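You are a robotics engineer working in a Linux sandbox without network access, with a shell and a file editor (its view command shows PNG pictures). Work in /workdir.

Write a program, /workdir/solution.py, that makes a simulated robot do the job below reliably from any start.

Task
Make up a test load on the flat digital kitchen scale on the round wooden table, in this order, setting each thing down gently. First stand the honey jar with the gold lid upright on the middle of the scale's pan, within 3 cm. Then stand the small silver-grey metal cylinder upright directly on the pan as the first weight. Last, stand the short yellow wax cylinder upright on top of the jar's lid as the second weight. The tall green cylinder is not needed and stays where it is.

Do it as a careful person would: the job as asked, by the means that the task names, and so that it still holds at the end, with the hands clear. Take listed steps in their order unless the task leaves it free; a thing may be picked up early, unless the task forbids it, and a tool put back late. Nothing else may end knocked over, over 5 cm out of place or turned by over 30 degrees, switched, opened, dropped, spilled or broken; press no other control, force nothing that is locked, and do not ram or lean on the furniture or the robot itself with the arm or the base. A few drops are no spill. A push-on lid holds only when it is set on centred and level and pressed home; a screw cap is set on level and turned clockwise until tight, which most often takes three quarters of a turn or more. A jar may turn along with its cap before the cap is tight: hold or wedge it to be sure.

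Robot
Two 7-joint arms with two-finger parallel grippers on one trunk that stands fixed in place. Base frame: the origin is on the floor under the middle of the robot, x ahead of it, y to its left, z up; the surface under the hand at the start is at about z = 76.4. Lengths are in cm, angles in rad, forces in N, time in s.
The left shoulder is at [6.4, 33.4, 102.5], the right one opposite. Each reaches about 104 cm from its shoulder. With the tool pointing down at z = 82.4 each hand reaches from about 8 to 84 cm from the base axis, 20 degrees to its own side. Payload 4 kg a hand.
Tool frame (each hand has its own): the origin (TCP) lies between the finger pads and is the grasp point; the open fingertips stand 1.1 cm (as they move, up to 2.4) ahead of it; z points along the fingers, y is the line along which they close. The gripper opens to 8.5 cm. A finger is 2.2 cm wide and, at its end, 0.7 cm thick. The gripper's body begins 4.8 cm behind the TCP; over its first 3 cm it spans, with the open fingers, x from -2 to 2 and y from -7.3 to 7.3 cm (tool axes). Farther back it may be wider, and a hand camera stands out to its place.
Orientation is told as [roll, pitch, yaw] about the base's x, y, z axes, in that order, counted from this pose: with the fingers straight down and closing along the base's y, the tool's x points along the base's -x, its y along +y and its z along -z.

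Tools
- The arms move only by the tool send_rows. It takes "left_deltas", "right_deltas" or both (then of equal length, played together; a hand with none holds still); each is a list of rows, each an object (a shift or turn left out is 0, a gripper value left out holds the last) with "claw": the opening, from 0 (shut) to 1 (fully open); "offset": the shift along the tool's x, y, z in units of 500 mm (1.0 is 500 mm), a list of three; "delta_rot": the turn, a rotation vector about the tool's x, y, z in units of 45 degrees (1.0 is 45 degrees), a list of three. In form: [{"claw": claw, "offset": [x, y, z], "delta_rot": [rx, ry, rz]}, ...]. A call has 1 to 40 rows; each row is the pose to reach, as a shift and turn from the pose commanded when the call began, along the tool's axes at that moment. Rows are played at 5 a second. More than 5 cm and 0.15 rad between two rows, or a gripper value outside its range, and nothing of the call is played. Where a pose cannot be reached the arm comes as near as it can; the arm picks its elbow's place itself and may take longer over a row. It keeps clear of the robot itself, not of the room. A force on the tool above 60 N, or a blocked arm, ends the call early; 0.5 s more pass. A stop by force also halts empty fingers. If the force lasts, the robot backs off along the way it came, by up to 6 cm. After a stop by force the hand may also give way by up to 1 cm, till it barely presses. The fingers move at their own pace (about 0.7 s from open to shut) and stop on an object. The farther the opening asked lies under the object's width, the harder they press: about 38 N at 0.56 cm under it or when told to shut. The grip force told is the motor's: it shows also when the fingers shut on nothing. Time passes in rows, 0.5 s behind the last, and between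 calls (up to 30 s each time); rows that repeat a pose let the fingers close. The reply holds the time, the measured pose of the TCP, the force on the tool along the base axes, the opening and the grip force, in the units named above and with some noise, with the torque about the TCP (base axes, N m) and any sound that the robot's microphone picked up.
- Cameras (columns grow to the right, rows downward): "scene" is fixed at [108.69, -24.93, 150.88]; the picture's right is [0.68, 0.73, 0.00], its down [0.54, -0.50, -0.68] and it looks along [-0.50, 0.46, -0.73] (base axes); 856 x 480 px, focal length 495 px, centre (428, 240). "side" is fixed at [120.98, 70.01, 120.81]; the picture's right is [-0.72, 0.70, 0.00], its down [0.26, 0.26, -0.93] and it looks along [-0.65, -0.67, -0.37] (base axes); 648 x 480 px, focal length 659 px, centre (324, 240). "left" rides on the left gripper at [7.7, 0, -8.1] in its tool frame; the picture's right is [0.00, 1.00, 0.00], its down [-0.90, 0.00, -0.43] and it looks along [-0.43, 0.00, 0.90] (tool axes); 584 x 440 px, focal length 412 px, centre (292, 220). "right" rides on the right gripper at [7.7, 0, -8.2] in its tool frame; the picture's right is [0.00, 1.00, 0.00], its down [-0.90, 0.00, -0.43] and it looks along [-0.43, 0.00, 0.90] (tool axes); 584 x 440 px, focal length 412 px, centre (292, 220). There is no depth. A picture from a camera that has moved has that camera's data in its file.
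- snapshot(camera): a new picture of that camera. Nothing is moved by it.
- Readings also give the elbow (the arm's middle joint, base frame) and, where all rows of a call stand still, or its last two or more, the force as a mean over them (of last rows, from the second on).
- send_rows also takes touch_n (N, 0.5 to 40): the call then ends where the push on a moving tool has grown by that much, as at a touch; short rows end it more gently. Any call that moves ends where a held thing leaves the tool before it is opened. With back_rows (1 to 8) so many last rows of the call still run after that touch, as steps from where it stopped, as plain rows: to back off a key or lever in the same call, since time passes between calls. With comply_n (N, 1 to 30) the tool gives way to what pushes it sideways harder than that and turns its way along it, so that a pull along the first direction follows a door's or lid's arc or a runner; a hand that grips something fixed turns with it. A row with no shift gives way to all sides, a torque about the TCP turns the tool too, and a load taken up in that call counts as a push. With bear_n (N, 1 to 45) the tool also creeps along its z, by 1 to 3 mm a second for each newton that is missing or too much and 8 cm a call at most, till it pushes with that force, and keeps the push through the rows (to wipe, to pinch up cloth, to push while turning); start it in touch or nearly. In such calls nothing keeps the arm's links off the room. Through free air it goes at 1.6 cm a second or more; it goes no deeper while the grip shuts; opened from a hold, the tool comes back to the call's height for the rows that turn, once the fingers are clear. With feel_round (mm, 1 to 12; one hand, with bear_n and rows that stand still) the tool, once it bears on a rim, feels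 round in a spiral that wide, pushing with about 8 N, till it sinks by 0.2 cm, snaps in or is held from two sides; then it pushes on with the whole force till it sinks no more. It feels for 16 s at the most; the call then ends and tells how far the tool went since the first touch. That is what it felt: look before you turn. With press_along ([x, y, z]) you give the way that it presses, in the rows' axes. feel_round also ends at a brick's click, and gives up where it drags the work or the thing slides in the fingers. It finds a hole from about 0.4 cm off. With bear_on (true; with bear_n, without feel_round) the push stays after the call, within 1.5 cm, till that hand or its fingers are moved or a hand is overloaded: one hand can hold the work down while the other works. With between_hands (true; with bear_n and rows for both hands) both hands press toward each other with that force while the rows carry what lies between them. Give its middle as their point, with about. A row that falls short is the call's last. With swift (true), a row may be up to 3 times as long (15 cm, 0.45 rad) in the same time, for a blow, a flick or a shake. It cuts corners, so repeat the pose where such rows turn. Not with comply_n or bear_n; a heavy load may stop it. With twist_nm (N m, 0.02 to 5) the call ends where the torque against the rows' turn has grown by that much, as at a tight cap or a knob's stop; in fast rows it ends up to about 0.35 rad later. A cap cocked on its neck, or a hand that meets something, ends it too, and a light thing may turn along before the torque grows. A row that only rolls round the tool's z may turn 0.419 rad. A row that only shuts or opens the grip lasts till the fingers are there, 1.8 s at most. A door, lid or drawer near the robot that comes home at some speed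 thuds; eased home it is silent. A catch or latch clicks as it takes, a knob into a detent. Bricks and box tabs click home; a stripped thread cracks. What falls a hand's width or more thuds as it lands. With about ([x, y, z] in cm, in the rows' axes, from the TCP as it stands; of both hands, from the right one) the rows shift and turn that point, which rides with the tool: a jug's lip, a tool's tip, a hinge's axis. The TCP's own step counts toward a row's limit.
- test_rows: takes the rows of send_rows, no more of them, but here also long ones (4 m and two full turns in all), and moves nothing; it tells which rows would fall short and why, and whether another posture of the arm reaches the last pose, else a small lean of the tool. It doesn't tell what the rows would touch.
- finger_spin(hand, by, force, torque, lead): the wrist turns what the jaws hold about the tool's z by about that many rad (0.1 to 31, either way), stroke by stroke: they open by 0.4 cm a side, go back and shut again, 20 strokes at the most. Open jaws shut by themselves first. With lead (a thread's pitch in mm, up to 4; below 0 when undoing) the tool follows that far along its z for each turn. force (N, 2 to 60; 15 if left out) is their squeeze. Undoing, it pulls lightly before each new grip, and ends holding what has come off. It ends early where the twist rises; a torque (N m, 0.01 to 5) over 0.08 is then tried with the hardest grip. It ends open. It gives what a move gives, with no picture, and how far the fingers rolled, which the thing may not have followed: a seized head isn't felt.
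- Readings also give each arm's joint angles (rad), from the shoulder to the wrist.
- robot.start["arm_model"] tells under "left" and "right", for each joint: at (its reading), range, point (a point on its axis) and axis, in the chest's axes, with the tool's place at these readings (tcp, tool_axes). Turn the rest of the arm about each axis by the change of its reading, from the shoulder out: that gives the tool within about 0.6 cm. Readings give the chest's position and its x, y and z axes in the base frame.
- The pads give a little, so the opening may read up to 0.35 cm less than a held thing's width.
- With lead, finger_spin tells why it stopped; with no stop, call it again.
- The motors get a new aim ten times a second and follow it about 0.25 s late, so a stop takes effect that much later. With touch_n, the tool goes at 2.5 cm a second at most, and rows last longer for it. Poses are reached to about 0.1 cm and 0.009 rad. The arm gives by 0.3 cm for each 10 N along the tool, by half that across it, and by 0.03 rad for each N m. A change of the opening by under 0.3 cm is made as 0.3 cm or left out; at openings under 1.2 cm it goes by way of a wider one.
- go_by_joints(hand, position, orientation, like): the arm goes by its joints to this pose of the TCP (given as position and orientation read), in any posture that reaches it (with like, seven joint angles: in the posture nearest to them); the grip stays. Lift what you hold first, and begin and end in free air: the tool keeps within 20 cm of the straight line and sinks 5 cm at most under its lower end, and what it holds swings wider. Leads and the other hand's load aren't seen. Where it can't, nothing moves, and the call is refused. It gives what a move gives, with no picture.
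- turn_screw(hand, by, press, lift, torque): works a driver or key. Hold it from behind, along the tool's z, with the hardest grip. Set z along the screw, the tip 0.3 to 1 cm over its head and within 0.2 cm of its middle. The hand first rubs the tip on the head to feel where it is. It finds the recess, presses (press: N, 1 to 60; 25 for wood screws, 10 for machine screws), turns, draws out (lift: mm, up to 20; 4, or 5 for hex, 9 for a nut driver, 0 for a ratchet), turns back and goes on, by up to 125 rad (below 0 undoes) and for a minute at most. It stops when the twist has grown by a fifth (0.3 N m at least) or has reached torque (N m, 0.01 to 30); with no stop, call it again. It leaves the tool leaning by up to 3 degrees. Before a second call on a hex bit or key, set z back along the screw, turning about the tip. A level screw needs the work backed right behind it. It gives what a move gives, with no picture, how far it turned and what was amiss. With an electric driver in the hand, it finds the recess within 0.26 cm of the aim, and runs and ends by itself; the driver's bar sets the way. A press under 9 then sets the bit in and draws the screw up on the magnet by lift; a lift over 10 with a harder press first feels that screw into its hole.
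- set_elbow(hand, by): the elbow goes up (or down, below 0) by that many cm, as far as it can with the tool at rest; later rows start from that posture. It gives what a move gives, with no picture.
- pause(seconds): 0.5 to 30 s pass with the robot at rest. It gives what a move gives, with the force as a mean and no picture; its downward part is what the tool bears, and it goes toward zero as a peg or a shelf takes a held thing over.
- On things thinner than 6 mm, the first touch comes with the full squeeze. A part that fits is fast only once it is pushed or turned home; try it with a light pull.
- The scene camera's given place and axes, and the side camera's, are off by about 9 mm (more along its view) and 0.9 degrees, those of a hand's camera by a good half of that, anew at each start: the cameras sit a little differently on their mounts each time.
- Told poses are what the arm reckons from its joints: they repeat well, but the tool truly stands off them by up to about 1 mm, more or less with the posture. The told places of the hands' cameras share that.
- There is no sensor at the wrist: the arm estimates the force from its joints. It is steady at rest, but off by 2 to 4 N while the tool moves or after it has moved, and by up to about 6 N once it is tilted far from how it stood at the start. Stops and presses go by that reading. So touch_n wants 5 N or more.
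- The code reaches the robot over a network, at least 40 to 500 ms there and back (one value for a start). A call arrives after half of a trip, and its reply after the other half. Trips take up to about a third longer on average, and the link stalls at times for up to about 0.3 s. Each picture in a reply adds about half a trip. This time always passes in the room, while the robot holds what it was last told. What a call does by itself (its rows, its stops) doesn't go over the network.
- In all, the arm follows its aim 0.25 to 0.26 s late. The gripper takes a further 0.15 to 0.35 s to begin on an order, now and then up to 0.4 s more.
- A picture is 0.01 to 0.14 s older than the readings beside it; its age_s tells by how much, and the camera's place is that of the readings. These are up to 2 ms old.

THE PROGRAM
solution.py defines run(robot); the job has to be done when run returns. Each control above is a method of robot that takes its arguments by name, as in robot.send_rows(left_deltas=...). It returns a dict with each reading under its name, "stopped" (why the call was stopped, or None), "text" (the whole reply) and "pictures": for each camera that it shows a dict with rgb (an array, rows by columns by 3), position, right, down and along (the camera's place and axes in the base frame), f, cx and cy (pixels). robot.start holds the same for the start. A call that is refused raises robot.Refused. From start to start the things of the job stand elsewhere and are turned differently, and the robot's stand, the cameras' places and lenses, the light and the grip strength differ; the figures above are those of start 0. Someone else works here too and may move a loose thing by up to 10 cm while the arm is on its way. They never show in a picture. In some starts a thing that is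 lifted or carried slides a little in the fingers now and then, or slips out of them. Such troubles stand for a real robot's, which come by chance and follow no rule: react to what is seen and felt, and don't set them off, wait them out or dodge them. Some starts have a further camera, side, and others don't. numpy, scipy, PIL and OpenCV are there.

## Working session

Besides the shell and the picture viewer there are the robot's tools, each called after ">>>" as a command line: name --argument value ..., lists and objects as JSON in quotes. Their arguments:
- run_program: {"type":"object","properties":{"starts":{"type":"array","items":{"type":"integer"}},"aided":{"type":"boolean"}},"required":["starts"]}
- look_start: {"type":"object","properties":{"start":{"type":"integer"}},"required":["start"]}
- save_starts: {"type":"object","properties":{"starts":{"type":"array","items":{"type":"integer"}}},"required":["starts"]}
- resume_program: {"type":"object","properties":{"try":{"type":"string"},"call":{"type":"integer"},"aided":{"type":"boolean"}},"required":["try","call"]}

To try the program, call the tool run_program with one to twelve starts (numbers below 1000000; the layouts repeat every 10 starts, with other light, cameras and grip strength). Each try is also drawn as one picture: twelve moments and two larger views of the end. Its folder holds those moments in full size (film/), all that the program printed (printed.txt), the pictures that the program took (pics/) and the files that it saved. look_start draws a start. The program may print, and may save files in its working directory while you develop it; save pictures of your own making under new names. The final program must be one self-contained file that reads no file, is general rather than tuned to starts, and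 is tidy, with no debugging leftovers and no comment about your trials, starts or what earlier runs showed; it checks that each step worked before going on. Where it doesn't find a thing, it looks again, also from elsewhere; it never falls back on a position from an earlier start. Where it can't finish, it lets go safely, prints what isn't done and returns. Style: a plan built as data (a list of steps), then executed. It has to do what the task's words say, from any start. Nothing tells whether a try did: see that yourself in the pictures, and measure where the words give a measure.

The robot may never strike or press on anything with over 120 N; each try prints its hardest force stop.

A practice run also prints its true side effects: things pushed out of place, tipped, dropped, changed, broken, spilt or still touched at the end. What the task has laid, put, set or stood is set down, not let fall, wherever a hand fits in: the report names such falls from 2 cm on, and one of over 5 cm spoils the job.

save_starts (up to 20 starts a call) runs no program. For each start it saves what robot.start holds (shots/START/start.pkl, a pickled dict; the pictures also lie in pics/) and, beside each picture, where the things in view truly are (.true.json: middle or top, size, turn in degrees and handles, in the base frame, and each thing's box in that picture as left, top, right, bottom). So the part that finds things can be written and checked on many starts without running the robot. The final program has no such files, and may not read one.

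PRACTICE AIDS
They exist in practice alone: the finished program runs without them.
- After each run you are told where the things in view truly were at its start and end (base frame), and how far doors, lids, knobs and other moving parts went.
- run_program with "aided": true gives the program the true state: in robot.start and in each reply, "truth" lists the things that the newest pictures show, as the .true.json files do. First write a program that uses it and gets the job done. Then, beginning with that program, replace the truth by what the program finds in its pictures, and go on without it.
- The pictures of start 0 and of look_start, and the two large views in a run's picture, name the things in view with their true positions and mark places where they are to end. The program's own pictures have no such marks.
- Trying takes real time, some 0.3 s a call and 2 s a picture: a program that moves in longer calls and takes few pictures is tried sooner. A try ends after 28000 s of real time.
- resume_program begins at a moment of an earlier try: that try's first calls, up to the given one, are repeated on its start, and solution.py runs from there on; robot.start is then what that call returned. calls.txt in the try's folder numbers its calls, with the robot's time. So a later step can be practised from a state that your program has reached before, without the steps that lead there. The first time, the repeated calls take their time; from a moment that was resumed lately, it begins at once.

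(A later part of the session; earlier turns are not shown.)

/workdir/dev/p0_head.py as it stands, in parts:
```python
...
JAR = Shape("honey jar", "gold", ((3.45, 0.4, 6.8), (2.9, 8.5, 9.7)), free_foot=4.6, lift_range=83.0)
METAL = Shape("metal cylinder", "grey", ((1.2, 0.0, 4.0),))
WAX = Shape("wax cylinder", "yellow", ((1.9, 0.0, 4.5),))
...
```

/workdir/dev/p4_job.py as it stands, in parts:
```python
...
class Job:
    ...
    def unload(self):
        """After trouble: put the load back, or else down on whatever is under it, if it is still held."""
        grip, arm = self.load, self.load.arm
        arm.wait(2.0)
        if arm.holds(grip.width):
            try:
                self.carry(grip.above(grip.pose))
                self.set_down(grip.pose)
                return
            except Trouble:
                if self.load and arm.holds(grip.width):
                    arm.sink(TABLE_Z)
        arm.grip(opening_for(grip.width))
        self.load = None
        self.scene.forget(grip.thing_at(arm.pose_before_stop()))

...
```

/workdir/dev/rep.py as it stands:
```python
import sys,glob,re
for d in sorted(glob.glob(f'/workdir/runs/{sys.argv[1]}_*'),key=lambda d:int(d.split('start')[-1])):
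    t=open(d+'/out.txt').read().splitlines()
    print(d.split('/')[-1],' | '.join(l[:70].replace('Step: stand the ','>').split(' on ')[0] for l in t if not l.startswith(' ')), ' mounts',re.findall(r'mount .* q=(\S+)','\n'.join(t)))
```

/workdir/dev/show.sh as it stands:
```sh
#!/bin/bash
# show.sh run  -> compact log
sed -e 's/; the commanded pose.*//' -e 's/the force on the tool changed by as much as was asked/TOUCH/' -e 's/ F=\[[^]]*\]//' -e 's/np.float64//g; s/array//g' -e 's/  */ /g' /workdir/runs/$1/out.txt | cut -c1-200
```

```bash
cd /workdir && python3 dev/rep.py 014 | sed 's/Trouble: //g; s/ cylinder//g; s/the //g' | cut -c1-900; grep -h BYJOINTS runs/014_*/out.txt | cut -c1-160 | head; for s in 1 9; do echo "== $s"; dev/show.sh 014_start$s | grep -E "^Step|^Trouble|^SCEN|plan|metal=|held thing|search metal.*\(" | sed 's/ q=\[.*\]//; s/PIC\([0-9]*\) [a-z_<]* /P\1 /' | head -24 | cut -c1-150; done
```

```text
014_start1 SCENARIO done | >honey jar | >metal | metal is not where it was | >metal | metal is not where it was | >metal | metal is not where it was | >metal | metal is not where it was | >metal | metal is not where it was | >metal | metal is not where it was | >metal | metal is not where it was | >metal | metal is not where it was | >metal | metal is not where it was | >metal | metal is not where it was | >metal | metal is not where it was | >metal | metal is not where it was | >metal | metal is not where it was | >metal | metal is not where it was | >metal | metal is not where it was | >metal | metal is not where it was | Not done: stand metal | Not done: stand wax  mounts ['0.91', '0.89']
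014_start6 SCENARIO trouble honey jar is not where it was | SCENARIO trouble left arm fell short | SCENARIO done | >honey jar | >metal | scale is not where it was | >metal | right arm stopped: stopped in row 8 (right hand): hel | >metal | >wax  mounts ['0.93', '0.94']
014_start7 SCENARIO trouble metal is not where it was | SCENARIO trouble left arm fell short | SCENARIO done | >honey jar | fingers did not close | >honey jar | fingers did not close | >honey jar | fingers did not close | >honey jar | fingers did not close | >honey jar | fingers did not close | >honey jar | fingers did not close | >honey jar | fingers did not close | >honey jar | fingers did not close | >honey jar | fingers did not close | >honey jar | fingers did not close | >honey jar | fingers did not close | >honey jar | fingers did not close | >honey jar | left arm stopped: stopped in row 4 (left hand): held  | >honey jar | >metal | >wax  mounts ['0.94', '0.90']
014_start9 SCENARIO done | >honey jar | >metal | metal is not where it was | >metal | right arm stopped: stopped in row 28 (right hand): he | >metal | >wax  mounts ['0.93', '0.92']
  #200  447.4 BYJOINTS l p=[58.43, 26.36, 106.4] q=[-1.0, 1.2, -1.6, 1.3, 0.2, 1.2, 1.3] 
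  #293  645.4 BYJOINTS l p=[40.65, 41.19, 106.38] q=[-0.5, -0.2, -0.2, 2.1, -0.1, 0.8, 0.1] 
  #58  152.1 BYJOINTS r p=[56.88, -16.84, 106.4] q=[-0.1, 0.7, -0.9, 1.0, 0.5, 1.6, 0.9] 
  #164  413.8 BYJOINTS r p=[66.11, -2.86, 106.4] q=[0.3, 0.5, -0.3, 1.3, 0.2, 0.7, -0.1] 
== 1
 #3 PIC0 calibrate<scenario<<module> left jar=[60.0, 22.2, 81.2] t0 pan=[48.8, -5.0, 78.2] tNone metal=[50.1, -17.9, 78.4] t0 wax=[65.5, -9.3, 78.6] t
 search metal cylinder (([ 50.22, -17.56, 78.4 ]), ([0., 0., 1.]), (1.0))
 #47 P13 right metal=[50.3, -17.0, 77.6] t90
 search metal cylinder (([ 50.46, -16.76, 77.6 ]), ([-0.02, 1. , 0. ]), (1.0))
 search metal cylinder (([ 50.45, -16.84, 77.6 ]), ([-0.02, 1. , 0. ]), (1.0))
SCENARIO done
Step: stand the honey jar on the middle of the pan
 plan 0.3s ('left', ([60. , 22.75, 81.72, -1.48, 0.79]), 0, ([47.7 , -6.43, 82.58, -2.13, -0.79]))
Step: stand the metal cylinder on the pan
 plan 0.6s ('right', ([ 50.31, -18. , 79.36, -1.55, -0.61]), 1, ([42.7 , 0.29, 81.29, -0.41, 0.96]))
Trouble: the metal cylinder is not where it was
 search metal cylinder (([ 50.48, -16.74, 77.6 ]), ([-0.02, 1. , 0. ]), (1.0))
 search metal cylinder (([ 50.44, -16.84, 77.6 ]), ([-0.02, 1. , 0. ]), (1.0))
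Step: stand the metal cylinder on the pan
 plan 0.6s ('right', ([ 50.46, -17.92, 79.36, -1.55, -0.61]), 1, ([42.7 , 0.29, 81.29, -0.41, 0.96]))
Trouble: the metal cylinder is not where it was
 search metal cylinder (([ 50.48, -16.74, 77.6 ]), ([-0.02, 1. , 0. ]), (1.0))
 search metal cylinder (([ 50.45, -16.81, 77.6 ]), ([-0.02, 1. , 0. ]), (1.0))
Step: stand the metal cylinder on the pan
 plan 0.5s ('right', ([ 50.47, -17.9 , 79.36, -1.55, -0.61]), 1, ([42.7 , 0.29, 81.29, -0.41, 0.96]))
Trouble: the metal cylinder is not where it was
 search metal cylinder (([ 50.48, -16.72, 77.6 ]), ([-0.02, 1. , 0. ]), (1.0))
 search metal cylinder (([ 50.43, -16.83, 77.6 ]), ([-0.02, 1. , 0. ]), (1.0))
Step: stand the metal cylinder on the pan
== 9
 #3 PIC0 calibrate<scenario<<module> left jar=[53.6, 5.7, 81.2] t0 pan=[72.0, 0.0, 78.2] tNone metal=[42.9, -12.7, 78.4] t0 wax=[57.0, -16.7, 78.6] t0
 search metal cylinder (([79.44, 0.95, 80.2 ]), ([0., 0., 1.]), (0.63))
 search metal cylinder (([ 42.79, -12.98, 78.4 ]), ([0., 0., 1.]), (0.78))
 search metal cylinder (([ 42.8 , -12.81, 78.4 ]), ([0., 0., 1.]), (1.0))
 #53 P16 right metal=[44.2, -13.7, 77.6] t90
 search metal cylinder (([ 44.18, -13.88, 77.6 ]), ([-0.72, 0.69, 0. ]), (0.99))
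 search metal cylinder (([ 44.15, -13.84, 77.6 ]), ([-0.72, 0.69, 0. ]), (1.0))
SCENARIO done
Step: stand the honey jar on the middle of the pan
 plan 0.2s ('left', ([53.47, 5.84, 80.92, 1.4 , -0.61]), 0, ([71.72, 1.17, 82.48, -1.59, 0.96]))
Step: stand the metal cylinder on the pan
 plan 1.0s ('right', ([ 42.39, -14.81, 79.36, 2.69, -0.61]), 1, ([65.9 , 5.56, 81.29, -0.56, 0.96]))
Trouble: the metal cylinder is not where it was
 search metal cylinder (([ 44.14, -13.83, 77.6 ]), ([-0.72, 0.69, 0. ]), (0.99))
 search metal cylinder (([ 44.14, -13.83, 77.6 ]), ([-0.72, 0.7 , 0. ]), (0.99))
Step: stand the metal cylinder on the pan
 plan 0.6s ('right', ([ 43.37, -13.07, 79.36, 2.37, -0.61]), 1, ([65.9 , 5.56, 81.29, -0.56, 0.96]))
 #115 295.0 carry r n=28 p=[52.63, -2.13, 83.82] w=0.0 stopped in row 28 (right hand): the held thing left the tool
Trouble: the right arm stopped: stopped in row 28 (right hand): the held thing left the tool
 #120 P35 right metal=[50.6, -3.1, 77.6] t90
 search metal cylinder (([50.53, -3.29, 77.6 ]), ([0.94, 0.34, 0. ]), (0.99))
 search metal cylinder (([50.56, -3.22, 77.6 ]), ([0.94, 0.33, 0. ]), (0.99))
Step: stand the metal cylinder on the pan
 plan 0.6s ('left', ([51.33, -2.95, 79.4 , 0.34, -0.44]), 1, ([65.76, 5.39, 81.02, -0.44, 1.13]))
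```

```bash
cd /workdir/dev; ls; wc -l p*.py; cat build.sh; cat p0_head.py
```

```text
aided1.py
build.sh
bundle.pkl
dev_wrap.py
edit.py
ev.py
o16
o17
p0_head.py
p1_old.py
p1_vision.py
p2_arm.py
p3_plan.py
p4_job.py
padview.py
rep.py
s_lay.py
s_resume.py
s_wrist.py
sheet.py
show.sh
t1.py
t10.py
t11.py
t12.py
t13.py
t14.py
t15.py
t16.py
t17.py
t18.py
t19.py
t2.py
t20.py
t21.py
t22.py
t23.py
t3.py
t3b.py
t4.py
t5.py
t6.py
t7.py
t8.py
t9.pkl
t9.py
  262 p0_head.py
  306 p1_old.py
  408 p1_vision.py
  170 p2_arm.py
  181 p3_plan.py
  289 p4_job.py
   21 padview.py
 1637 total
#!/bin/bash
# build.sh [dev [scenario.py]]
cd /workdir/dev
cat p0_head.py p1_vision.py p2_arm.py p3_plan.py p4_job.py > ../solution.py
[ "$1" = dev ] && cat dev_wrap.py $2 >> ../solution.py
python3 -m py_compile ../solution.py && wc -l ../solution.py
"""Make up a test load on the kitchen scale: honey jar, metal weight, wax weight.

The hand cameras are calibrated on the finger pads, then the known outlines of the things
are fitted to the edges in their pictures. Each step of PLAN is a pick and place that is
watched on the way, ends with a set-down by touch, and is checked before the next begins.
Lengths are in cm, angles in rad, and places in the base frame unless said otherwise.
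"""
from contextlib import suppress
from copy import copy
from dataclasses import dataclass, replace
from functools import cached_property, lru_cache
from itertools import product
from typing import Callable

import cv2
import numpy as np
from scipy.spatial.transform import Rotation

UP = np.array([0.0, 0.0, 1.0])
TABLE_Z, TABLE_RADIUS = 76.4, 50.0
PAN_Z = TABLE_Z + 1.8
TRAVEL_Z = TABLE_Z + 22.0
FULL_OPENING = 8.5


class Trouble(Exception):
    """Something went wrong that another try may mend."""


@dataclass(frozen=True)
class Shape:
    """A round thing: its colour, its stacked sections as (radius, from, to) along its axis, how far
    the fingertips stay from its foot, and within what distance of a shoulder the arm can raise it."""
    name: str
    colour: str
    sections: tuple
    free_foot: float = 0.8
    lift_range: float = 104.0

    @property
    def radius(self):
        return max(section[0] for section in self.sections)

    @property
    def height(self):
        return self.sections[-1][2]

    @property
    def hover(self):
        """How high it is carried over things: about as far as it can slide in the fingers."""
        return min(self.height - self.free_foot, 4.5)


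JAR = Shape("honey jar", "gold", ((3.45, 0.4, 6.8), (2.9, 8.5, 9.7)), free_foot=4.6, lift_range=83.0)
METAL = Shape("metal cylinder", "grey", ((1.2, 0.0, 4.0),))
WAX = Shape("wax cylinder", "yellow", ((1.9, 0.0, 4.5),))
GREEN = Shape("green cylinder", "green", ((1.8, 0.0, 8.0),))
SHAPES = (JAR, METAL, WAX, GREEN)


# ---------------------------------------------------------------- geometry

def unit(vectors):
    return vectors / np.maximum(np.linalg.norm(vectors, axis=-1, keepdims=True), 1e-9)


def heading(angle):
    """Level unit vectors for angles counted from the base's x."""
    return np.stack([np.cos(angle), np.sin(angle), np.zeros_like(angle)], -1)


def bearing(vector):
    return np.arctan2(vector[1], vector[0])


def wrap(angle):
    return (angle + np.pi) % (2 * np.pi) - np.pi


def level_distance(a, b):
    return np.linalg.norm((a - b)[..., :2], axis=-1)


def at_height(points, height):
    return points * [1, 1, 0] + UP * height


def grid(*axes):
    return np.stack(np.meshgrid(*axes, indexing="ij"), -1).reshape(-1, len(axes))


def box_distance(excess):
    """Signed distance from how far points exceed a body's half sizes along each of its axes."""
    return np.linalg.norm(np.maximum(excess, 0), axis=-1) + np.minimum(excess.max(-1), 0)


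@dataclass(frozen=True, eq=False)
class Thing:
    """Where a round thing is: its middle, its axis from foot to top, and how well it was seen."""
    shape: Shape
    middle: np.ndarray
    axis: np.ndarray
    quality: float = 1.0

    @property
    def upright(self):
        return self.axis[2] > 0.9

    @property
    def foot(self):
        return self.middle - self.axis * self.shape.height / 2

    @property
    def top(self):
        return self.middle + self.axis * self.shape.height / 2

    @property
    def spot(self):
        """The point under its middle on the surface that it rests on."""
        return self.middle - UP * (self.shape.height / 2 if self.upright else self.shape.radius)

    def fallen_from(self, before):
        """The thing with its top where it likely is, as a plain cylinder that lies doesn't show it:
        at the end that led before, or else at the end away from where the thing came down."""
        if self.shape is JAR or self.upright or self.axis @ (10 * before.axis + self.middle - before.middle) > 0:
            return self
        return replace(self, axis=-self.axis)

    def surface(self, sections=None):
        """Points in rings round the thing, or round some of its sections."""
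        across = unit(np.cross(self.axis, [0.6, 0.64, 0.48]))
        angles = np.arange(16)[:, None] * np.pi / 8
        ring = np.cos(angles) * across + np.sin(angles) * np.cross(self.axis, across)
        return np.vstack([self.foot + height * self.axis + radius * ring
                          for radius, low, high in sections or self.shape.sections
                          for height in np.linspace(low, high, 4)])

    def coloured_surface(self):
        return self.surface(self.shape.sections[-1:])

    def distance(self, points):
        """Signed distance of points from the cylinder that encloses the thing."""
        along = (points - self.middle) @ self.axis
        radial = np.linalg.norm(points - self.middle - along[..., None] * self.axis, axis=-1)
        return box_distance(np.stack([radial - self.shape.radius, np.abs(along) - self.shape.height / 2], -1))


@dataclass(frozen=True, eq=False)
class Scale:
    """Where the scale is: the middle of its top and the way from its display to its pan."""
    middle: np.ndarray
    yaw: float
    quality: float = 1.0

    name = "scale"
    LENGTH, WIDTH, CORNER = 22.0, 17.0, 1.8
    PAN_OFFSET = 1.8
    DISPLAY, DISPLAY_SIZE = (-8.6, 0.0), (2.5, 6.0)
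    BUTTON, BUTTON_RADIUS = (-8.6, -5.5), 0.9

    @property
    def pose(self):
        return np.array([*self.middle[:2], self.yaw])

    @cached_property
    def axes(self):
        return np.array([heading(self.yaw), heading(self.yaw + np.pi / 2), UP])

    @property
    def pan(self):
        return self.middle + self.PAN_OFFSET * self.axes[0]

    @property
    def button(self):
        return self.middle + np.array(self.BUTTON) @ self.axes[:2]

    def controls(self):
        """The corners of the strip that holds the display and the button."""
        return self.middle + grid((-10.0, -7.2), (-6.6, 3.2), [0.0]) @ self.axes

    def surface(self, inset=0.0):
        """The corners of its top."""
        halves = np.array([self.LENGTH, self.WIDTH]) / 2 - inset
        return self.middle + grid(*np.outer(halves, [-1, 1]), [0.0]) @ self.axes

    def distance(self, points):
        local = (points - self.middle) @ self.axes.T
        return box_distance(np.abs(local + UP) - [self.LENGTH / 2, self.WIDTH / 2, 1.0])


@dataclass(frozen=True, eq=False)
class Pose:
    """A pose of the tool: the fingers close level and lean by the tilt toward the azimuth,
    which is also the camera's side."""
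    position: np.ndarray
    azimuth: float
    tilt: float

    @classmethod
    def of(cls, numbers):
        return cls(numbers[:3], *numbers[3:])

    @property
    def numbers(self):
        return np.array([*self.position, self.azimuth, self.tilt])

    @cached_property
    def rotation(self):
        ahead, cos, sin = heading(self.azimuth), np.cos(self.tilt), np.sin(self.tilt)
        return np.stack([cos * ahead + sin * UP, heading(self.azimuth - np.pi / 2), sin * ahead - cos * UP], 1)

    def points(self, tool_points):
        return self.position + tool_points @ self.rotation.T

    def shifted(self, shift):
        return Pose(self.position + shift, self.azimuth, self.tilt)

    def backed(self, distance):
        return self.shifted(-distance * self.rotation[:, 2])

    def no_lower_than(self, height):
        return self.shifted(UP * max(0.0, height - self.position[2]))


# ---------------------------------------------------------------- the hand, in the tool frame

CAMERA_PLACE, CAMERA_PITCH = np.array([7.72, 0.0, -8.2]), 0.445
HAND_BOXES = [((-2.0, 2.0), (-7.3, 7.3), (-9.0, -4.8)),         # gripper body
              ((-4.7, 4.7), (-4.7, 4.7), (-33.0, -8.0)),        # wrist
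              ((-6.6, -4.0), (-2.5, 2.5), (-12.8, -7.5)),       # connector
              ((4.0, 10.5), (-2.3, 2.3), (-12.3, -7.2)),        # camera
              ((4.0, 9.8), (-4.9, 4.9), (-16.3, -12.7))]        # camera housing


def fingertip(opening):
    """How far the fingertips stand ahead of the TCP, from the gripper's linkage."""
    return np.sqrt(5.75 ** 2 - (opening / 2 - 0.55) ** 2) - 3.3


def finger_boxes(opening):
    """The fingers and their links as boxes (x, y and z ranges)."""
    half, tip = opening / 2, fingertip(opening)
    boxes = [((-1.1, 1.1), (half, half + 0.8), (tip - 3.8, tip)),
             ((-0.8, 0.8), (half, half + 1.6), (tip - 3.8, tip - 0.9)),
             ((-1.5, 1.5), (half + 0.1, half + 2.0), (tip - 5.2, tip - 3.6)),
             ((-0.8, 0.8), (half + 1.0, half + 3.6), (tip - 6.0, tip - 4.0))]
    return boxes + [(x, (-y[1], -y[0]), z) for x, y, z in boxes]


def opening_for(width):
    return min(FULL_OPENING, width + 2.0)


@lru_cache(maxsize=None)
def hand_points(width):
    """Points on the hand with its fingers at a thing's width and opened round it."""
    def shell(box, spacing):
        points = grid(*[np.linspace(low, high, 2 + int((high - low) / spacing)) for low, high in box])
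        return points[((points == points.min(0)) | (points == points.max(0))).any(1)]

    fingers = finger_boxes(width)[::4] + finger_boxes(opening_for(width))
    return np.vstack([shell(box, 1.2) for box in fingers] + [shell(box, 2.4) for box in HAND_BOXES])
```

```bash
cd /workdir/dev; cat p1_vision.py
```

```text
# ---------------------------------------------------------------- pictures

class View:
    """A hand camera's picture, with its place corrected for how the camera sits on its mount."""

    def __init__(self, picture, mount):
        axes = np.array([picture["right"], picture["down"], picture["along"]], float)
        self.position = np.array(picture["position"], float) + mount[:3] @ axes
        self.axes = Rotation.from_rotvec([0, 0, -mount[3]]).as_matrix() @ axes
        self.focal = picture["f"]
        self.centre = np.array([picture["cx"], picture["cy"]]) - 0.5
        red, green, blue = np.moveaxis(np.log(np.asarray(picture["rgb"], np.float32) + 12), -1, 0)
        self.tones = np.dstack([(red + green + blue) / 3, red - green, green - blue])
        self.smooth = cv2.GaussianBlur(self.tones, (0, 0), 1.4)
        self.clear = np.zeros(red.shape, np.float32)
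        self.clear[3:-3, 3:-3] = 1
        self._gradients = {}

    def project(self, points):
        local = (points - self.position) @ self.axes.T
        return self.centre + self.focal * local[..., :2] / np.maximum(local[..., 2:], 0.5)

    def pixels_per_cm(self, point):
        return self.focal / max((point - self.position) @ self.axes[2], 4.0)

    def hull(self, points):
        return cv2.convexHull(np.round(self.project(points)).astype(np.int32))

    def without(self, bodies):
        """The view less the parts that convex bodies, each given by its points, cover."""
        view = copy(self)
        view.clear = self.clear.copy()
        for hull in map(self.hull, bodies):
            cv2.fillConvexPoly(view.clear, hull, 0)
            cv2.polylines(view.clear, [hull], True, 0, 7)
        return view

    def within(self, body):
        """The part of the view that a convex body covers."""
        view = self.without([body])
        view.clear = self.clear - view.clear
        return view

    def shows(self, points):
        """The share of the points that are in the clear part of the picture."""
        return self.sample(self.clear, points[None]).mean()

    def sample(self, image, points):
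        return self._at(image, self.project(points))

    def edges(self, points, steps, blur, aside=0.0):
        """For short outline pieces: the edge strength along each, its length, and whether it shows."""
        if blur not in self._gradients:
            smooth = cv2.GaussianBlur(self.tones, (0, 0), blur)
            self._gradients[blur] = [cv2.Sobel(smooth, -1, dx, 1 - dx, scale=blur / 8) for dx in (1, 0)]
        pixels = self.project(points)
        tangent = self.project(points + 0.01 * steps) - pixels
        length = 100 * np.linalg.norm(tangent, axis=-1)
        tangent = unit(tangent).astype(np.float32)
        pixels = pixels + aside * tangent[..., ::-1] * [1, -1]
        gx, gy = (self._at(gradient, pixels) for gradient in self._gradients[blur])
        tx, ty = tangent[..., :1], tangent[..., 1:]
        strength = np.linalg.norm(gx * ty - gy * tx, axis=-1) - np.linalg.norm(gx * tx + gy * ty, axis=-1)
        return strength, length, self._at(self.clear, pixels)

    @staticmethod
    def _at(image, pixels):
        return cv2.remap(image, pixels.astype(np.float32), None, cv2.INTER_LINEAR)

    def colour(self, name):
        """How much each pixel is of the named colour, from 0 to 1."""
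        light, red, green = np.moveaxis(self.smooth, -1, 0)
        yellow = np.minimum(green - np.abs(red) - 0.08, red + 0.15) / 0.15
        glare = np.minimum(light - 5.3, green - np.maximum(red, 0) - 0.02) / 0.06
        margin = {"yellow": yellow,
                  "gold": np.maximum(yellow, glare),
                  "green": (np.minimum(-red, green) - 0.08) / 0.1,
                  "grey": (0.3 - np.hypot(red, green)) / 0.15}[name]
        return np.clip(margin, 0, 1) * self.clear


def edge_score(view, outline, blur, lining=None):
    """For each of a batch of outlines, how much of it runs along edges; hidden parts count a little.
    With a lining (a colour map), edges count fully only where that colour lies just inside them."""
    strength, length, shows = view.edges(*outline, blur)
    merit = np.sign(strength) * np.log1p(np.abs(strength) / 0.012)
    if lining is not None:
        merit *= 0.3 + 0.7 * view.sample(lining, 0.9 * outline[0] + 0.1 * outline[0].mean(1, keepdims=True))
    return (length * (shows * merit + (1 - shows) * 0.4)).sum(1) / (length.sum(1) + 1e-6)


def edge_support(view, outline):
    """For one outline: the share of its visible part that lies on an edge, and the share that shows."""
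    slack = np.clip(round(0.07 * view.pixels_per_cm(outline[0][0].mean(0))), 1, 4)
    strength, length, shows = view.edges(*outline, 1.2 * slack)
    best = np.max([strength] + [view.edges(*outline, 1.2 * slack, side * slack)[0] for side in (-1, 1)], 0)
    beside = np.mean([view.edges(*outline, 1.2 * slack, side * slack)[0] for side in (-4, 4)], 0)
    seen = length * shows
    on_edge = np.clip((best - np.maximum(beside, 0) - 0.004) / 0.008, 0, 1)
    return (seen * on_edge).sum() / (seen.sum() + 1e-6), seen.sum() / (length.sum() + 1e-6)


def fit(view, outline_of, guesses, spread, blur, lining=None):
    """The parameters whose outline fits the edges best, by a search that narrows round the best guess."""
    best = guesses[np.argmax(edge_score(view, outline_of(guesses), blur, lining))]
    random = np.random.default_rng(0)
    for turn in range(10):
        trials = best + random.normal(size=(25 * len(best), len(best))) * spread * 0.68 ** turn
        trials[0] = best
        scores = edge_score(view, outline_of(trials), max(1.2, blur / 2 ** (turn // 3)), lining)
        best = trials[np.argsort(scores)[-3:]].mean(0)
    return best


def polyline(corners, spacing):
    """Middles and steps of short pieces along a line through the corners."""
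    parts = [np.linspace(a, b, max(1, round(np.linalg.norm(np.subtract(b, a)) / spacing)), endpoint=False)
             for a, b in zip(corners, corners[1:])]
    points = np.vstack(parts + [corners[-1]])
    return (points[1:] + points[:-1]) / 2, np.diff(points, axis=0)


def joined(outlines):
    return [np.concatenate(part, -2) for part in zip(*outlines)]


def arc(centre, radius, start, stop, count):
    return list(np.array([*centre, 0]) + radius * heading(np.linspace(start, stop, count)))


# ---------------------------------------------------------------- the camera's mount

def fit_mount(view, opening):
    """The camera's shift and roll on its mount, from the light strips on the sides of the finger pads,
    and how much of the strips' outlines lies on edges."""
    side, tip, inner, outer = 1.26, fingertip(opening) - 0.6, opening / 2 + 0.08, opening / 2 + 0.57
    strip = [(inner, tip - 3.37), (inner, tip), (outer, tip), (outer, tip - 3.37), (inner, tip - 3.37)]
    points, steps = joined([polyline([(side, sign * y, z) for y, z in strip], 0.16) for sign in (1, -1)])
    cos, sin = np.cos(CAMERA_PITCH), np.sin(CAMERA_PITCH)
    camera_axes = np.array([[0, 1, 0], [-cos, 0, -sin], [-sin, 0, cos]])
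    smooth = cv2.GaussianBlur(view.tones[..., 0], (0, 0), 2)

    def seen_with(mounts, tool_points):
        local = (tool_points - CAMERA_PLACE) @ camera_axes.T - mounts[:, None, :3]
        return view.position + local @ Rotation.from_rotvec(mounts[:, 3:] * UP).as_matrix() @ view.axes

    def outline_of(mounts):
        moved = seen_with(mounts, points)
        return moved, seen_with(mounts, points + steps) - moved

    def lightness(mounts, y):
        line = np.array([(side, sign * y, tip - z) for sign in (1, -1) for z in np.linspace(1.3, 3.2, 6)])
        return view.sample(smooth, seen_with(mounts, line))

    shifts = np.arange(-1.2, 1.21, 0.08)
    guesses = grid(shifts, shifts, shifts, [0.0])
    beside = np.maximum(lightness(guesses, inner - 0.15), lightness(guesses, outer + 0.15))
    contrast = np.minimum(lightness(guesses, (inner + outer) / 2) - beside, 0.3).reshape(-1, 2, 6).mean(2).min(1)
    mount = fit(view, outline_of, guesses[np.argsort(contrast)[-300:]], np.array([0.06, 0.06, 0.06, 0.01]), 2.4)
    return mount, edge_support(view, outline_of(mount[None]))[0]


# ---------------------------------------------------------------- the table and the scale

def find_table(view):
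    """The middle of the round table top, or None."""
    angles = np.arange(160) * np.pi / 80

    def outline_of(middles):
        points = np.c_[middles, np.full(len(middles), TABLE_Z)][:, None] + TABLE_RADIUS * heading(angles)
        return points, heading(angles + np.pi / 2) * TABLE_RADIUS * angles[1]

    middle = fit(view, outline_of, grid(np.arange(50.0, 115.0), np.arange(-45.0, 46.0)), np.array([0.7, 0.7]), 4.8)
    support, shown = edge_support(view, outline_of(middle[None]))
    return np.array([*middle, TABLE_Z]) if support > 0.8 and shown > 0.1 else None


def scale_outline(poses, parts=("rim", "controls")):
    """The scale's rim and the edges of its display and button, for a batch of (x, y, yaw)."""
    x, y = Scale.LENGTH / 2 - Scale.CORNER, Scale.WIDTH / 2 - Scale.CORNER
    rim = [point for k, centre in enumerate([(x, y), (-x, y), (-x, -y), (x, -y)])
           for point in arc(centre, Scale.CORNER, k * np.pi / 2, (k + 1) * np.pi / 2, 4)]
    signs = np.array([(1, 1), (-1, 1), (-1, -1), (1, -1), (1, 1)])
    window = [(*corner, 0) for corner in Scale.DISPLAY + signs * Scale.DISPLAY_SIZE / 2]
    button = arc(Scale.BUTTON, Scale.BUTTON_RADIUS, 0, 2 * np.pi, 13)
    lines = {"rim": [(rim + rim[:1], 1.0)], "controls": [(window, 0.6), (button, 1.0)]}
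    points, steps = joined([polyline(*line) for part in parts for line in lines[part]])
    turns = Rotation.from_rotvec(-poses[:, 2:] * UP).as_matrix()
    return points @ turns + np.c_[poses[:, :2], np.full(len(poses), PAN_Z)][:, None], steps @ turns


def fit_scale(view, guess, least_shown):
    """The best fit of the scale near a guess (x, y, yaw), with a quality from 0 to 1."""
    blur = round(0.2 * view.pixels_per_cm(np.array([*guess[:2], PAN_Z])), 1)
    guesses = guess + grid(*np.outer([0.4, 0.4, 0.03], np.arange(-2, 3)))
    pose = fit(view, scale_outline, guesses, np.array([0.25, 0.25, 0.02]), blur)
    support, shown = edge_support(view, scale_outline(pose[None]))
    return Scale(np.array([*pose[:2], PAN_Z]), wrap(pose[2]), support * min(1.0, shown / least_shown))


def find_scale(view):
    """The scale anywhere in a view, or None; its display has to show, as it tells the way round."""
    places = grid(*[np.arange(-40, 41, 1.0) + centre for centre in view.position[:2]], [PAN_Z])
    places = at_height(places[view.sample(view.clear, places[None])[0] > 0], 0)
    blur = round(0.45 * view.pixels_per_cm(at_height(view.position, PAN_Z)), 1)
    leads = []
    for yaw in np.radians(np.arange(0, 180, 6)):
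        points, steps = scale_outline(np.array([[0, 0, yaw]]), ["rim"])
        scores = edge_score(view, (points[:, ::2] + places[:, None], steps[:, ::2]), blur)
        leads.append((scores.max(), *places[scores.argmax(), :2], yaw))
    found = []
    for (_, x, y, yaw), half_turn in product(sorted(leads)[-3:], (0, np.pi)):
        scale = fit_scale(view, np.array([x, y, yaw + half_turn]), 0.7)
        controls, shown = edge_support(view, scale_outline(scale.pose[None], ["controls"]))
        found.append(replace(scale, quality=scale.quality * (0.5 + 0.5 * controls * min(1.0, shown / 0.6))))
    return max((scale for scale in found if scale.quality > 0.65), key=lambda scale: scale.quality, default=None)


# ---------------------------------------------------------------- round things

def round_outline(view, shape, middles, axes, whole=True):
    """The visible rims and flanks of a round thing for a batch of poses, or its top face alone."""
    angles = (np.arange(28) - 13.5) * np.pi / 14
    to_camera = view.position - middles
    level = (to_camera * axes).sum(1, keepdims=True)
    facing = unit(to_camera - level * axes)
    across = np.cross(axes, facing)
    away = np.maximum((to_camera * facing).sum(1, keepdims=True), 1e-6)
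    ring = np.cos(angles)[:, None] * facing[:, None] + np.sin(angles)[:, None] * across[:, None]
    ring_steps = np.cross(axes[:, None], ring) * np.pi / 14

    def rim(radius, height, shows):
        return (middles + height * axes)[:, None] + radius * ring, radius * ring_steps * shows[..., None]

    top = shape.height / 2
    if not whole:
        return rim(shape.sections[-1][0], top, level > top)
    pieces = []
    for radius, low, high in shape.sections:
        low, high = low - top, high - top
        limb = np.minimum(radius / away, 1.0)
        near_side = np.cos(angles) > limb
        pieces.append(rim(radius, low, near_side | (level < low)))
        if high == top:
            pieces.append(rim(radius, high, near_side | (level > high)))
        for side in (1, -1):
            flank = middles + radius * (limb * facing + side * np.sqrt(1 - limb ** 2) * across)
            points = flank[:, None] + np.linspace(low, high, 17)[1::2, None] * axes[:, None]
            pieces.append((points, np.repeat((axes * (limb < 1) * (high - low) / 8)[:, None], 8, 1)))
    return joined(pieces)


def judged(view, thing, whole):
    """The thing with a quality from 0 to 1: how well its outline and colour match the view."""
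    support, shown = edge_support(view, round_outline(view, thing.shape, thing.middle[None], thing.axis[None], whole))
    inside = cv2.fillConvexPoly(np.zeros_like(view.clear), view.hull(thing.coloured_surface()), 1)
    colour = (view.colour(thing.shape.colour) * inside).sum() / ((view.clear * inside).sum() + 1)
    return replace(thing, quality=support * min(1.0, shown / 0.55) * min(1.0, 0.25 + 1.5 * colour))


def fit_resting(view, shape, spot, upright, reach):
    """The best fit of a thing that stands or lies with its coloured part within reach of a spot."""
    def pose_of(params):
        middles = np.c_[params[:, :2], np.full(len(params), spot[2])]
        if upright:
            return middles + UP * shape.height / 2, np.tile(UP, (len(params), 1))
        axes = heading(params[:, 2])
        return middles + UP * shape.radius - axes * shape.sections[-1][1] / 2, axes

    whole = shape is not JAR or not upright     # the glass under the lid has no dependable edges
    step = min(shape.radius / 5, 0.4)
    offsets = np.arange(-round(reach / step), round(reach / step) + 1) * step
    ranges = [spot[0] + offsets, spot[1] + offsets]
    if not upright:
        ranges.append(np.radians(np.arange(0, 360 if shape is JAR else 180, 12)))
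    blur = 0.6 * np.clip(round(step * view.pixels_per_cm(spot + UP * shape.radius)), 2, 16)
    best = fit(view, lambda params: round_outline(view, shape, *pose_of(params), whole), grid(*ranges),
               np.array([step / 2, step / 2, 0.1])[:len(ranges)], blur, None if whole else view.colour(shape.colour))
    middles, axes = pose_of(best[None])
    return judged(view, Thing(shape, middles[0], axes[0]), whole)


def fit_on_lid(view, shape, spot):
    """The best fit of a matte cylinder that stands on the jar's lid near a spot. The lid's rings
    would mislead an outline, so it is told by its top: the one plain disc of its size there."""
    offsets, across = np.arange(-2.4, 2.41, 0.1), np.linspace(-1, 1, 17)
    tops, disc = spot + grid(offsets, offsets, [shape.height]), grid(across, across, [0.0])
    disc = 0.85 * shape.radius * disc[np.linalg.norm(disc, axis=1) <= 1]
    tones = view.sample(view.smooth, tops[:, None] + disc)
    slopes = disc + UP
    roughness = np.sqrt(((tones - slopes @ (np.linalg.pinv(slopes) @ tones)) ** 2).mean(1).sum(1))
    roughness += 0.2 * (1 - view.sample(view.colour(shape.colour), tops[:, None] + disc).mean(1))
    best = roughness.argmin()
    return Thing(shape, tops[best] - UP * shape.height / 2, UP, np.interp(roughness[best], [0.02, 0.05], [1, 0]))


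def refit(view, thing):
    """The best fit of a thing near where it is believed to be."""
    shape = thing.shape
    if thing.spot[2] > PAN_Z + JAR.height / 2:
        return fit_on_lid(view, shape, thing.spot)
    spot = thing.spot + at_height(thing.axis, 0) * shape.sections[-1][1] / 2
    return fit_resting(view, shape, spot, thing.upright, 1.0).fallen_from(thing)


def colour_spots(view, shape, height):
    """Places at a height where the picture has a patch of the thing's colour and size, best first."""
    cell, size = 0.25, 401
    offsets = (np.arange(size) - size // 2) * cell
    places = (at_height(view.position, height) + grid(offsets, offsets, [0.0])).reshape(size, size, 3)
    radius = shape.sections[-1][0] / cell
    clear, colour = (view.sample(image, places) for image in (view.clear, view.colour(shape.colour)))

    def mean(image, width):
        return cv2.GaussianBlur(image * clear, (0, 0), width) / (cv2.GaussianBlur(clear, (0, 0), width) + 1e-3)

    strength = mean(colour, 0.6 * radius) * clear
    if shape.colour == "grey":
        light, red, green = np.moveaxis(view.sample(view.tones, places), -1, 0)
        duller, lighter = (mean(x, 0.5 * radius) - mean(x, 1.5 * radius) for x in (-red - green, light))
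        strength = strength * (np.maximum(duller, 0) + 0.4 * np.abs(lighter)) * 5
    peaks = (strength == cv2.dilate(strength, np.ones((2 * round(radius) + 1,) * 2))) & (strength > 0.06)
    return places[peaks][np.argsort(-strength[peaks])]


def resting_matches(view, region, shape, level):
    """Fits of a thing, standing and lying on a level, at the likeliest spots in a region of the view."""
    for upright in (True, False):
        rise = (shape.sections[-1][1] + 2 * shape.height) / 3 if upright else shape.radius
        for spot in colour_spots(region, shape, level + rise)[:6 if shape.colour == "grey" else 3]:
            yield fit_resting(view, shape, at_height(spot, level), upright, min(shape.radius, 2.0))


class Scene:
    """What is believed to be where."""

    def __init__(self):
        self.table = None
        self.scale = None
        self.things = {}
        self.missing = dict.fromkeys((Scale, *SHAPES))      # what is to be searched for, and how it was last

    def bodies(self, but=None):
        return [thing for shape, thing in self.things.items() if shape is not but] + [self.scale]

    def on_scale(self):
        return [shape for shape, thing in self.things.items() if thing.spot[2] > TABLE_Z + 1]

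    def forget(self, thing):
        self.things.pop(thing.shape, None)
        self.missing[thing.shape] = thing

    def expect_unchanged(self):
        if self.missing:
            raise Trouble(f"the {next(iter(self.missing)).name} is not where it was")

    def in_front_of(self, thing, view):
        """The surfaces of the other things that may hide a thing."""
        return [other.surface() for other in self.things.values()
                if np.linalg.norm(other.top - view.position) < np.linalg.norm(thing.top - view.position)]

    def review(self, view, wanted=None):
        """Refit all that shows in a view, forget what is plainly gone, and return the shapes seen.
        The wanted one has to be seen unless it is out of the picture."""
        seen = set()
        for shape, thing in list(self.things.items()):
            part = view.without(self.in_front_of(thing, view))
            shown = part.shows(thing.coloured_surface())
            if shown > (0.25 if shape is wanted else 0.55):
                match = refit(part, thing)
                if match.quality > (0.5 if shape is wanted else 0.7):
                    self.things[shape] = match
                    seen.add(shape)
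                elif shape is wanted or (match.quality < 0.35 and shown > 0.85):
                    self.forget(thing)
        return seen

    def review_scale(self, view):
        """Refit the scale if enough of it shows, and forget it if it is plainly gone."""
        view = view.without([thing.surface() for thing in self.things.values()])
        shown = edge_support(view, scale_outline(self.scale.pose[None]))[1]
        if shown > 0.3:
            match = fit_scale(view, self.scale.pose, 0.3)
            if match.quality < 0.65:
                self.missing[Scale] = self.scale
            elif shown > 0.5:
                self.scale = match

    def search(self, view, shape, least_quality):
        """The best match for a thing on the table, on the scale or on the jar's lid, or None."""
        hidden = [thing.surface() for thing in self.things.values()]
        controls = edge_support(view.without(hidden), scale_outline(self.scale.pose[None], ["controls"]))
        if shape.colour == "grey" and (controls[0] > 0.6 or controls[1] < 0.9):
            hidden.append(self.scale.controls())
        part = view.without(hidden)
        table = part.within(self.table + UP * 3 + TABLE_RADIUS * heading(np.arange(60) * np.pi / 30))
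        regions = {TABLE_Z: table.without([self.scale.surface()]) if shape.colour == "grey" else part,
                   PAN_Z: part.within(self.scale.surface(inset=0.7))}
        found = [thing for level, region in regions.items() for thing in resting_matches(part, region, shape, level)
                 if (self.scale.distance(at_height(thing.middle, PAN_Z)) < 0.01) == (level == PAN_Z)
                 and level_distance(thing.middle, self.table) < TABLE_RADIUS - 1.5
                 and part.shows(thing.surface()) > 0.7]
        jar = self.things.get(JAR)
        if shape is WAX and jar and jar.upright and view.shows(jar.surface()) > 0.9:
            found.append(fit_on_lid(view, shape, jar.top))
        return max((thing for thing in found if thing.quality > least_quality),
                   key=lambda thing: thing.quality + 0.05 * thing.upright, default=None)
```

```bash
cd /workdir/dev; cat p2_arm.py
```

```text
# ---------------------------------------------------------------- an arm

class Arm:
    """One arm with its gripper and camera."""

    UPPER_ARM, FOREARM, HAND = 42.1, 31.4, 31.0
    PLAIN_POSTURE = [0.0, 0.5, 0.0, 1.5, 0.0, 1.0, 0.0]
    FREE_PACE = np.array([4.5, 4.5, 4.5, 0.14, 0.14])       # the most per row, as a pose's numbers
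    LOADED_PACE = np.array([2.0, 2.0, 1.0, 0.1, 0.1])

    def __init__(self, robot, side):
        self.robot, self.side, self.readings = robot, side, robot.start
        model = robot.start["arm_model"][side]
        self.shoulder = np.add(robot.start["chest position"], model["point"][1])
        outward = np.sign(self.shoulder[1])
        self.rest = Pose(np.array([45.0, 48.0 * outward, 112.0]), 0.3 * outward, 0.2)
        # The last joint tells which way round the hand has come to its azimuth.
        self.near_azimuth = self.radial(self.position) + model["at"][6] * np.sign(model["axis"][6][2])
        self.mount = None
        self.missed = []            # poses that it fell short of
        self.rows = []              # the poses of its last call

    @property
    def position(self):
        return np.array(self.readings[f"{self.side}_position"])

    @property
    def rotation(self):
        return Rotation.from_euler("xyz", self.readings[f"{self.side}_orientation"]).as_matrix() * [-1, 1, -1]

    @property
    def opening(self):
        return self.readings[f"{self.side}_grip_width"]

    @property
    def wound_up(self):
        """Whether one of the joints that turn about the links is getting near its limit."""
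        return (np.abs(self.readings[f"{self.side}_joint angles"][::2]) > [2.0, 2.0, 2.0, 2.7]).any()

    @property
    def pose(self):
        _, across, fingers = self.rotation.T
        azimuth = self.near_azimuth + wrap(bearing(across) + np.pi / 2 - self.near_azimuth)
        return Pose(self.position, azimuth, np.arctan2(fingers @ heading(azimuth), -fingers[2]))

    def radial(self, point):
        return bearing(point - self.shoulder)

    def strain(self, pose):
        """How awkward a pose is with the elbow up: 0 at ease, infinite out of reach, and in between
        at full stretch, with the wrist bent upward, or where the arm fell short before."""
        fingers = pose.rotation[:, 2]
        wrist = pose.position - self.HAND * fingers
        span, radial = np.linalg.norm(wrist - self.shoulder), self.radial(wrist)
        if not 27 < span < 72.9 or abs(pose.azimuth - radial) > 2.0:
            return np.inf
        slope = np.arcsin((wrist - self.shoulder)[2] / span) - np.arccos(
            (span ** 2 + self.FOREARM ** 2 - self.UPPER_ARM ** 2) / (2 * span * self.FOREARM))
        along = np.cos(slope) * heading(radial) + np.sin(slope) * UP
        under = np.sin(slope) * heading(radial) - np.cos(slope) * UP
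        misses = sum((np.abs(pose.numbers - missed.numbers) < [8, 8, 8, 0.3, 0.15]).all() for missed in self.missed)
        if along @ fingers < np.cos(1.9) or misses > 1:
            return np.inf
        return max(0.0, span - 71) + 1.5 * (under @ fingers < 0.3) + 3.0 * misses

    def send(self, poses, opening=None, touch=None):
        """Play one row for each pose; returns why the call stopped early, if it did."""
        position, rotation = self.position, self.rotation
        claw = {} if opening is None else {"claw": opening / FULL_OPENING}
        rows = [{"offset": ((pose.position - position) @ rotation / 50).tolist(),
                 "delta_rot": (Rotation.from_matrix(rotation.T @ pose.rotation).as_rotvec() * 4 / np.pi).tolist(),
                 **claw} for pose in poses]
        self.near_azimuth, self.rows = (poses[0].azimuth + poses[-1].azimuth) / 2, poses
        try:
            self.readings = self.robot.send_rows(**{f"{self.side}_deltas": rows}, **({"touch_n": touch} if touch else {}))
        except self.robot.Refused as refusal:
            raise Trouble(f"a move of the {self.side} arm was refused: {refusal}") from refusal
        return self.readings["stopped"]

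    def move(self, *waypoints, pace=FREE_PACE, opening=None, touch=None):
        """Go through the waypoints, easing in and out."""
        numbers = np.array([pose.numbers for pose in (self.pose, *waypoints)])
        marks = np.r_[0, np.cumsum(np.linalg.norm(np.diff(numbers, axis=0) / pace, axis=1) + 1e-6)]
        calls = int(np.ceil(marks[-1] / 26))
        shares = np.linspace(0, 1, 1 + max(2, int(np.ceil(1.5 * marks[-1] / calls))))[1:]
        for call in range(calls):
            at = (call + shares ** 2 * (3 - 2 * shares)) * marks[-1] / calls
            rows = np.transpose([np.interp(at, marks, column) for column in numbers.T])
            stopped = self.send([Pose.of(row) for row in rows], opening, touch)
            if stopped:
                raise Trouble(f"the {self.side} arm stopped: {stopped}")

    def pose_before_stop(self):
        """About where the tool was at the event that stopped it, as a stop takes two rows."""
        reached = np.argmin([np.linalg.norm(pose.position - self.position) for pose in self.rows])
        return self.rows[max(reached - 2, 0)]

    def expect_at(self, pose):
        """Check that a pose is reached; under a new load the arm takes a moment to get there."""
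        for seconds in (0.0, 0.5, 1.5):
            if seconds:
                self.wait(seconds)
            if (np.abs(self.pose.numbers - pose.numbers) < [0.7, 0.7, 0.7, 0.07, 0.07]).all():
                return
        self.missed.append(pose)
        raise Trouble(f"the {self.side} arm fell short")

    def travel(self, pose, opening=FULL_OPENING):
        """Rise clear of everything on the table and go to a pose, or to above it if it is lower."""
        if self.position[2] < TRAVEL_Z - 1:
            self.move(self.pose.no_lower_than(TRAVEL_Z))
        pose = pose.no_lower_than(TRAVEL_Z)
        self.move(pose, opening=opening)
        if self.wound_up:
            self.unwind(pose.no_lower_than(TRAVEL_Z + 8))
            self.move(pose)

    def unwind(self, pose):
        """Rise to a pose and take the plainest posture there, if there is a way to it."""
        self.move(pose)
        orientation = Rotation.from_matrix(pose.rotation * [-1, 1, -1]).as_euler("xyz")
        with suppress(self.robot.Refused):
            self.readings = self.robot.go_by_joints(hand=self.side, position=pose.position.tolist(),
                                                    orientation=orientation.tolist(), like=self.PLAIN_POSTURE)

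    def park(self):
        if np.linalg.norm(self.position - self.rest.position) > 2 or abs(self.pose.azimuth - self.rest.azimuth) > 0.2:
            self.travel(self.rest)

    def sink(self, lowest):
        """Go down slowly till the hand or its load bears on something, and return the height there."""
        while self.position[2] > lowest + 0.2:
            pose = self.pose
            depths = np.arange(0.15, pose.position[2] - lowest + 0.15, 0.15)[:40]
            stopped = self.send([pose.shifted(-UP * depth) for depth in depths], touch=6)
            if stopped and "force" in stopped:
                return self.position[2]
            if stopped or self.position[2] > pose.position[2] - depths[-1] / 2:
                raise Trouble(f"the {self.side} arm stopped: {stopped or 'it gets no lower'}")
        raise Trouble("nothing bears the load")

    def grip(self, opening):
        self.readings = self.robot.send_rows(**{f"{self.side}_deltas": [{"claw": opening / FULL_OPENING}]})

    def wait(self, seconds):
        self.readings = self.robot.pause(seconds=seconds)

    def holds(self, width):
        return abs(self.opening - width) < 0.35 * width

    def picture(self):
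        return self.robot.snapshot(camera=self.side)["pictures"][self.side]

    def look(self):
        """A new view, less the fingers."""
        fingers = [self.pose.points(grid(*box)) for box in finger_boxes(self.opening)]
        return View(self.picture(), self.mount).without(fingers)

    def calibrate(self):
        """Find how the camera sits on its mount; another opening and background are tried if need be."""
        results = []
        for opening, tilt in ((5.4, 0.2), (6.4, 0.5), (4.6, 0.35)):
            self.travel(replace(self.rest, tilt=tilt), opening)
            self.grip(opening)
            results.append(fit_mount(View(self.picture(), np.zeros(4)), self.opening))
            if results[-1][1] > 0.85:
                break
        self.mount = max(results, key=lambda result: result[1])[0]
```

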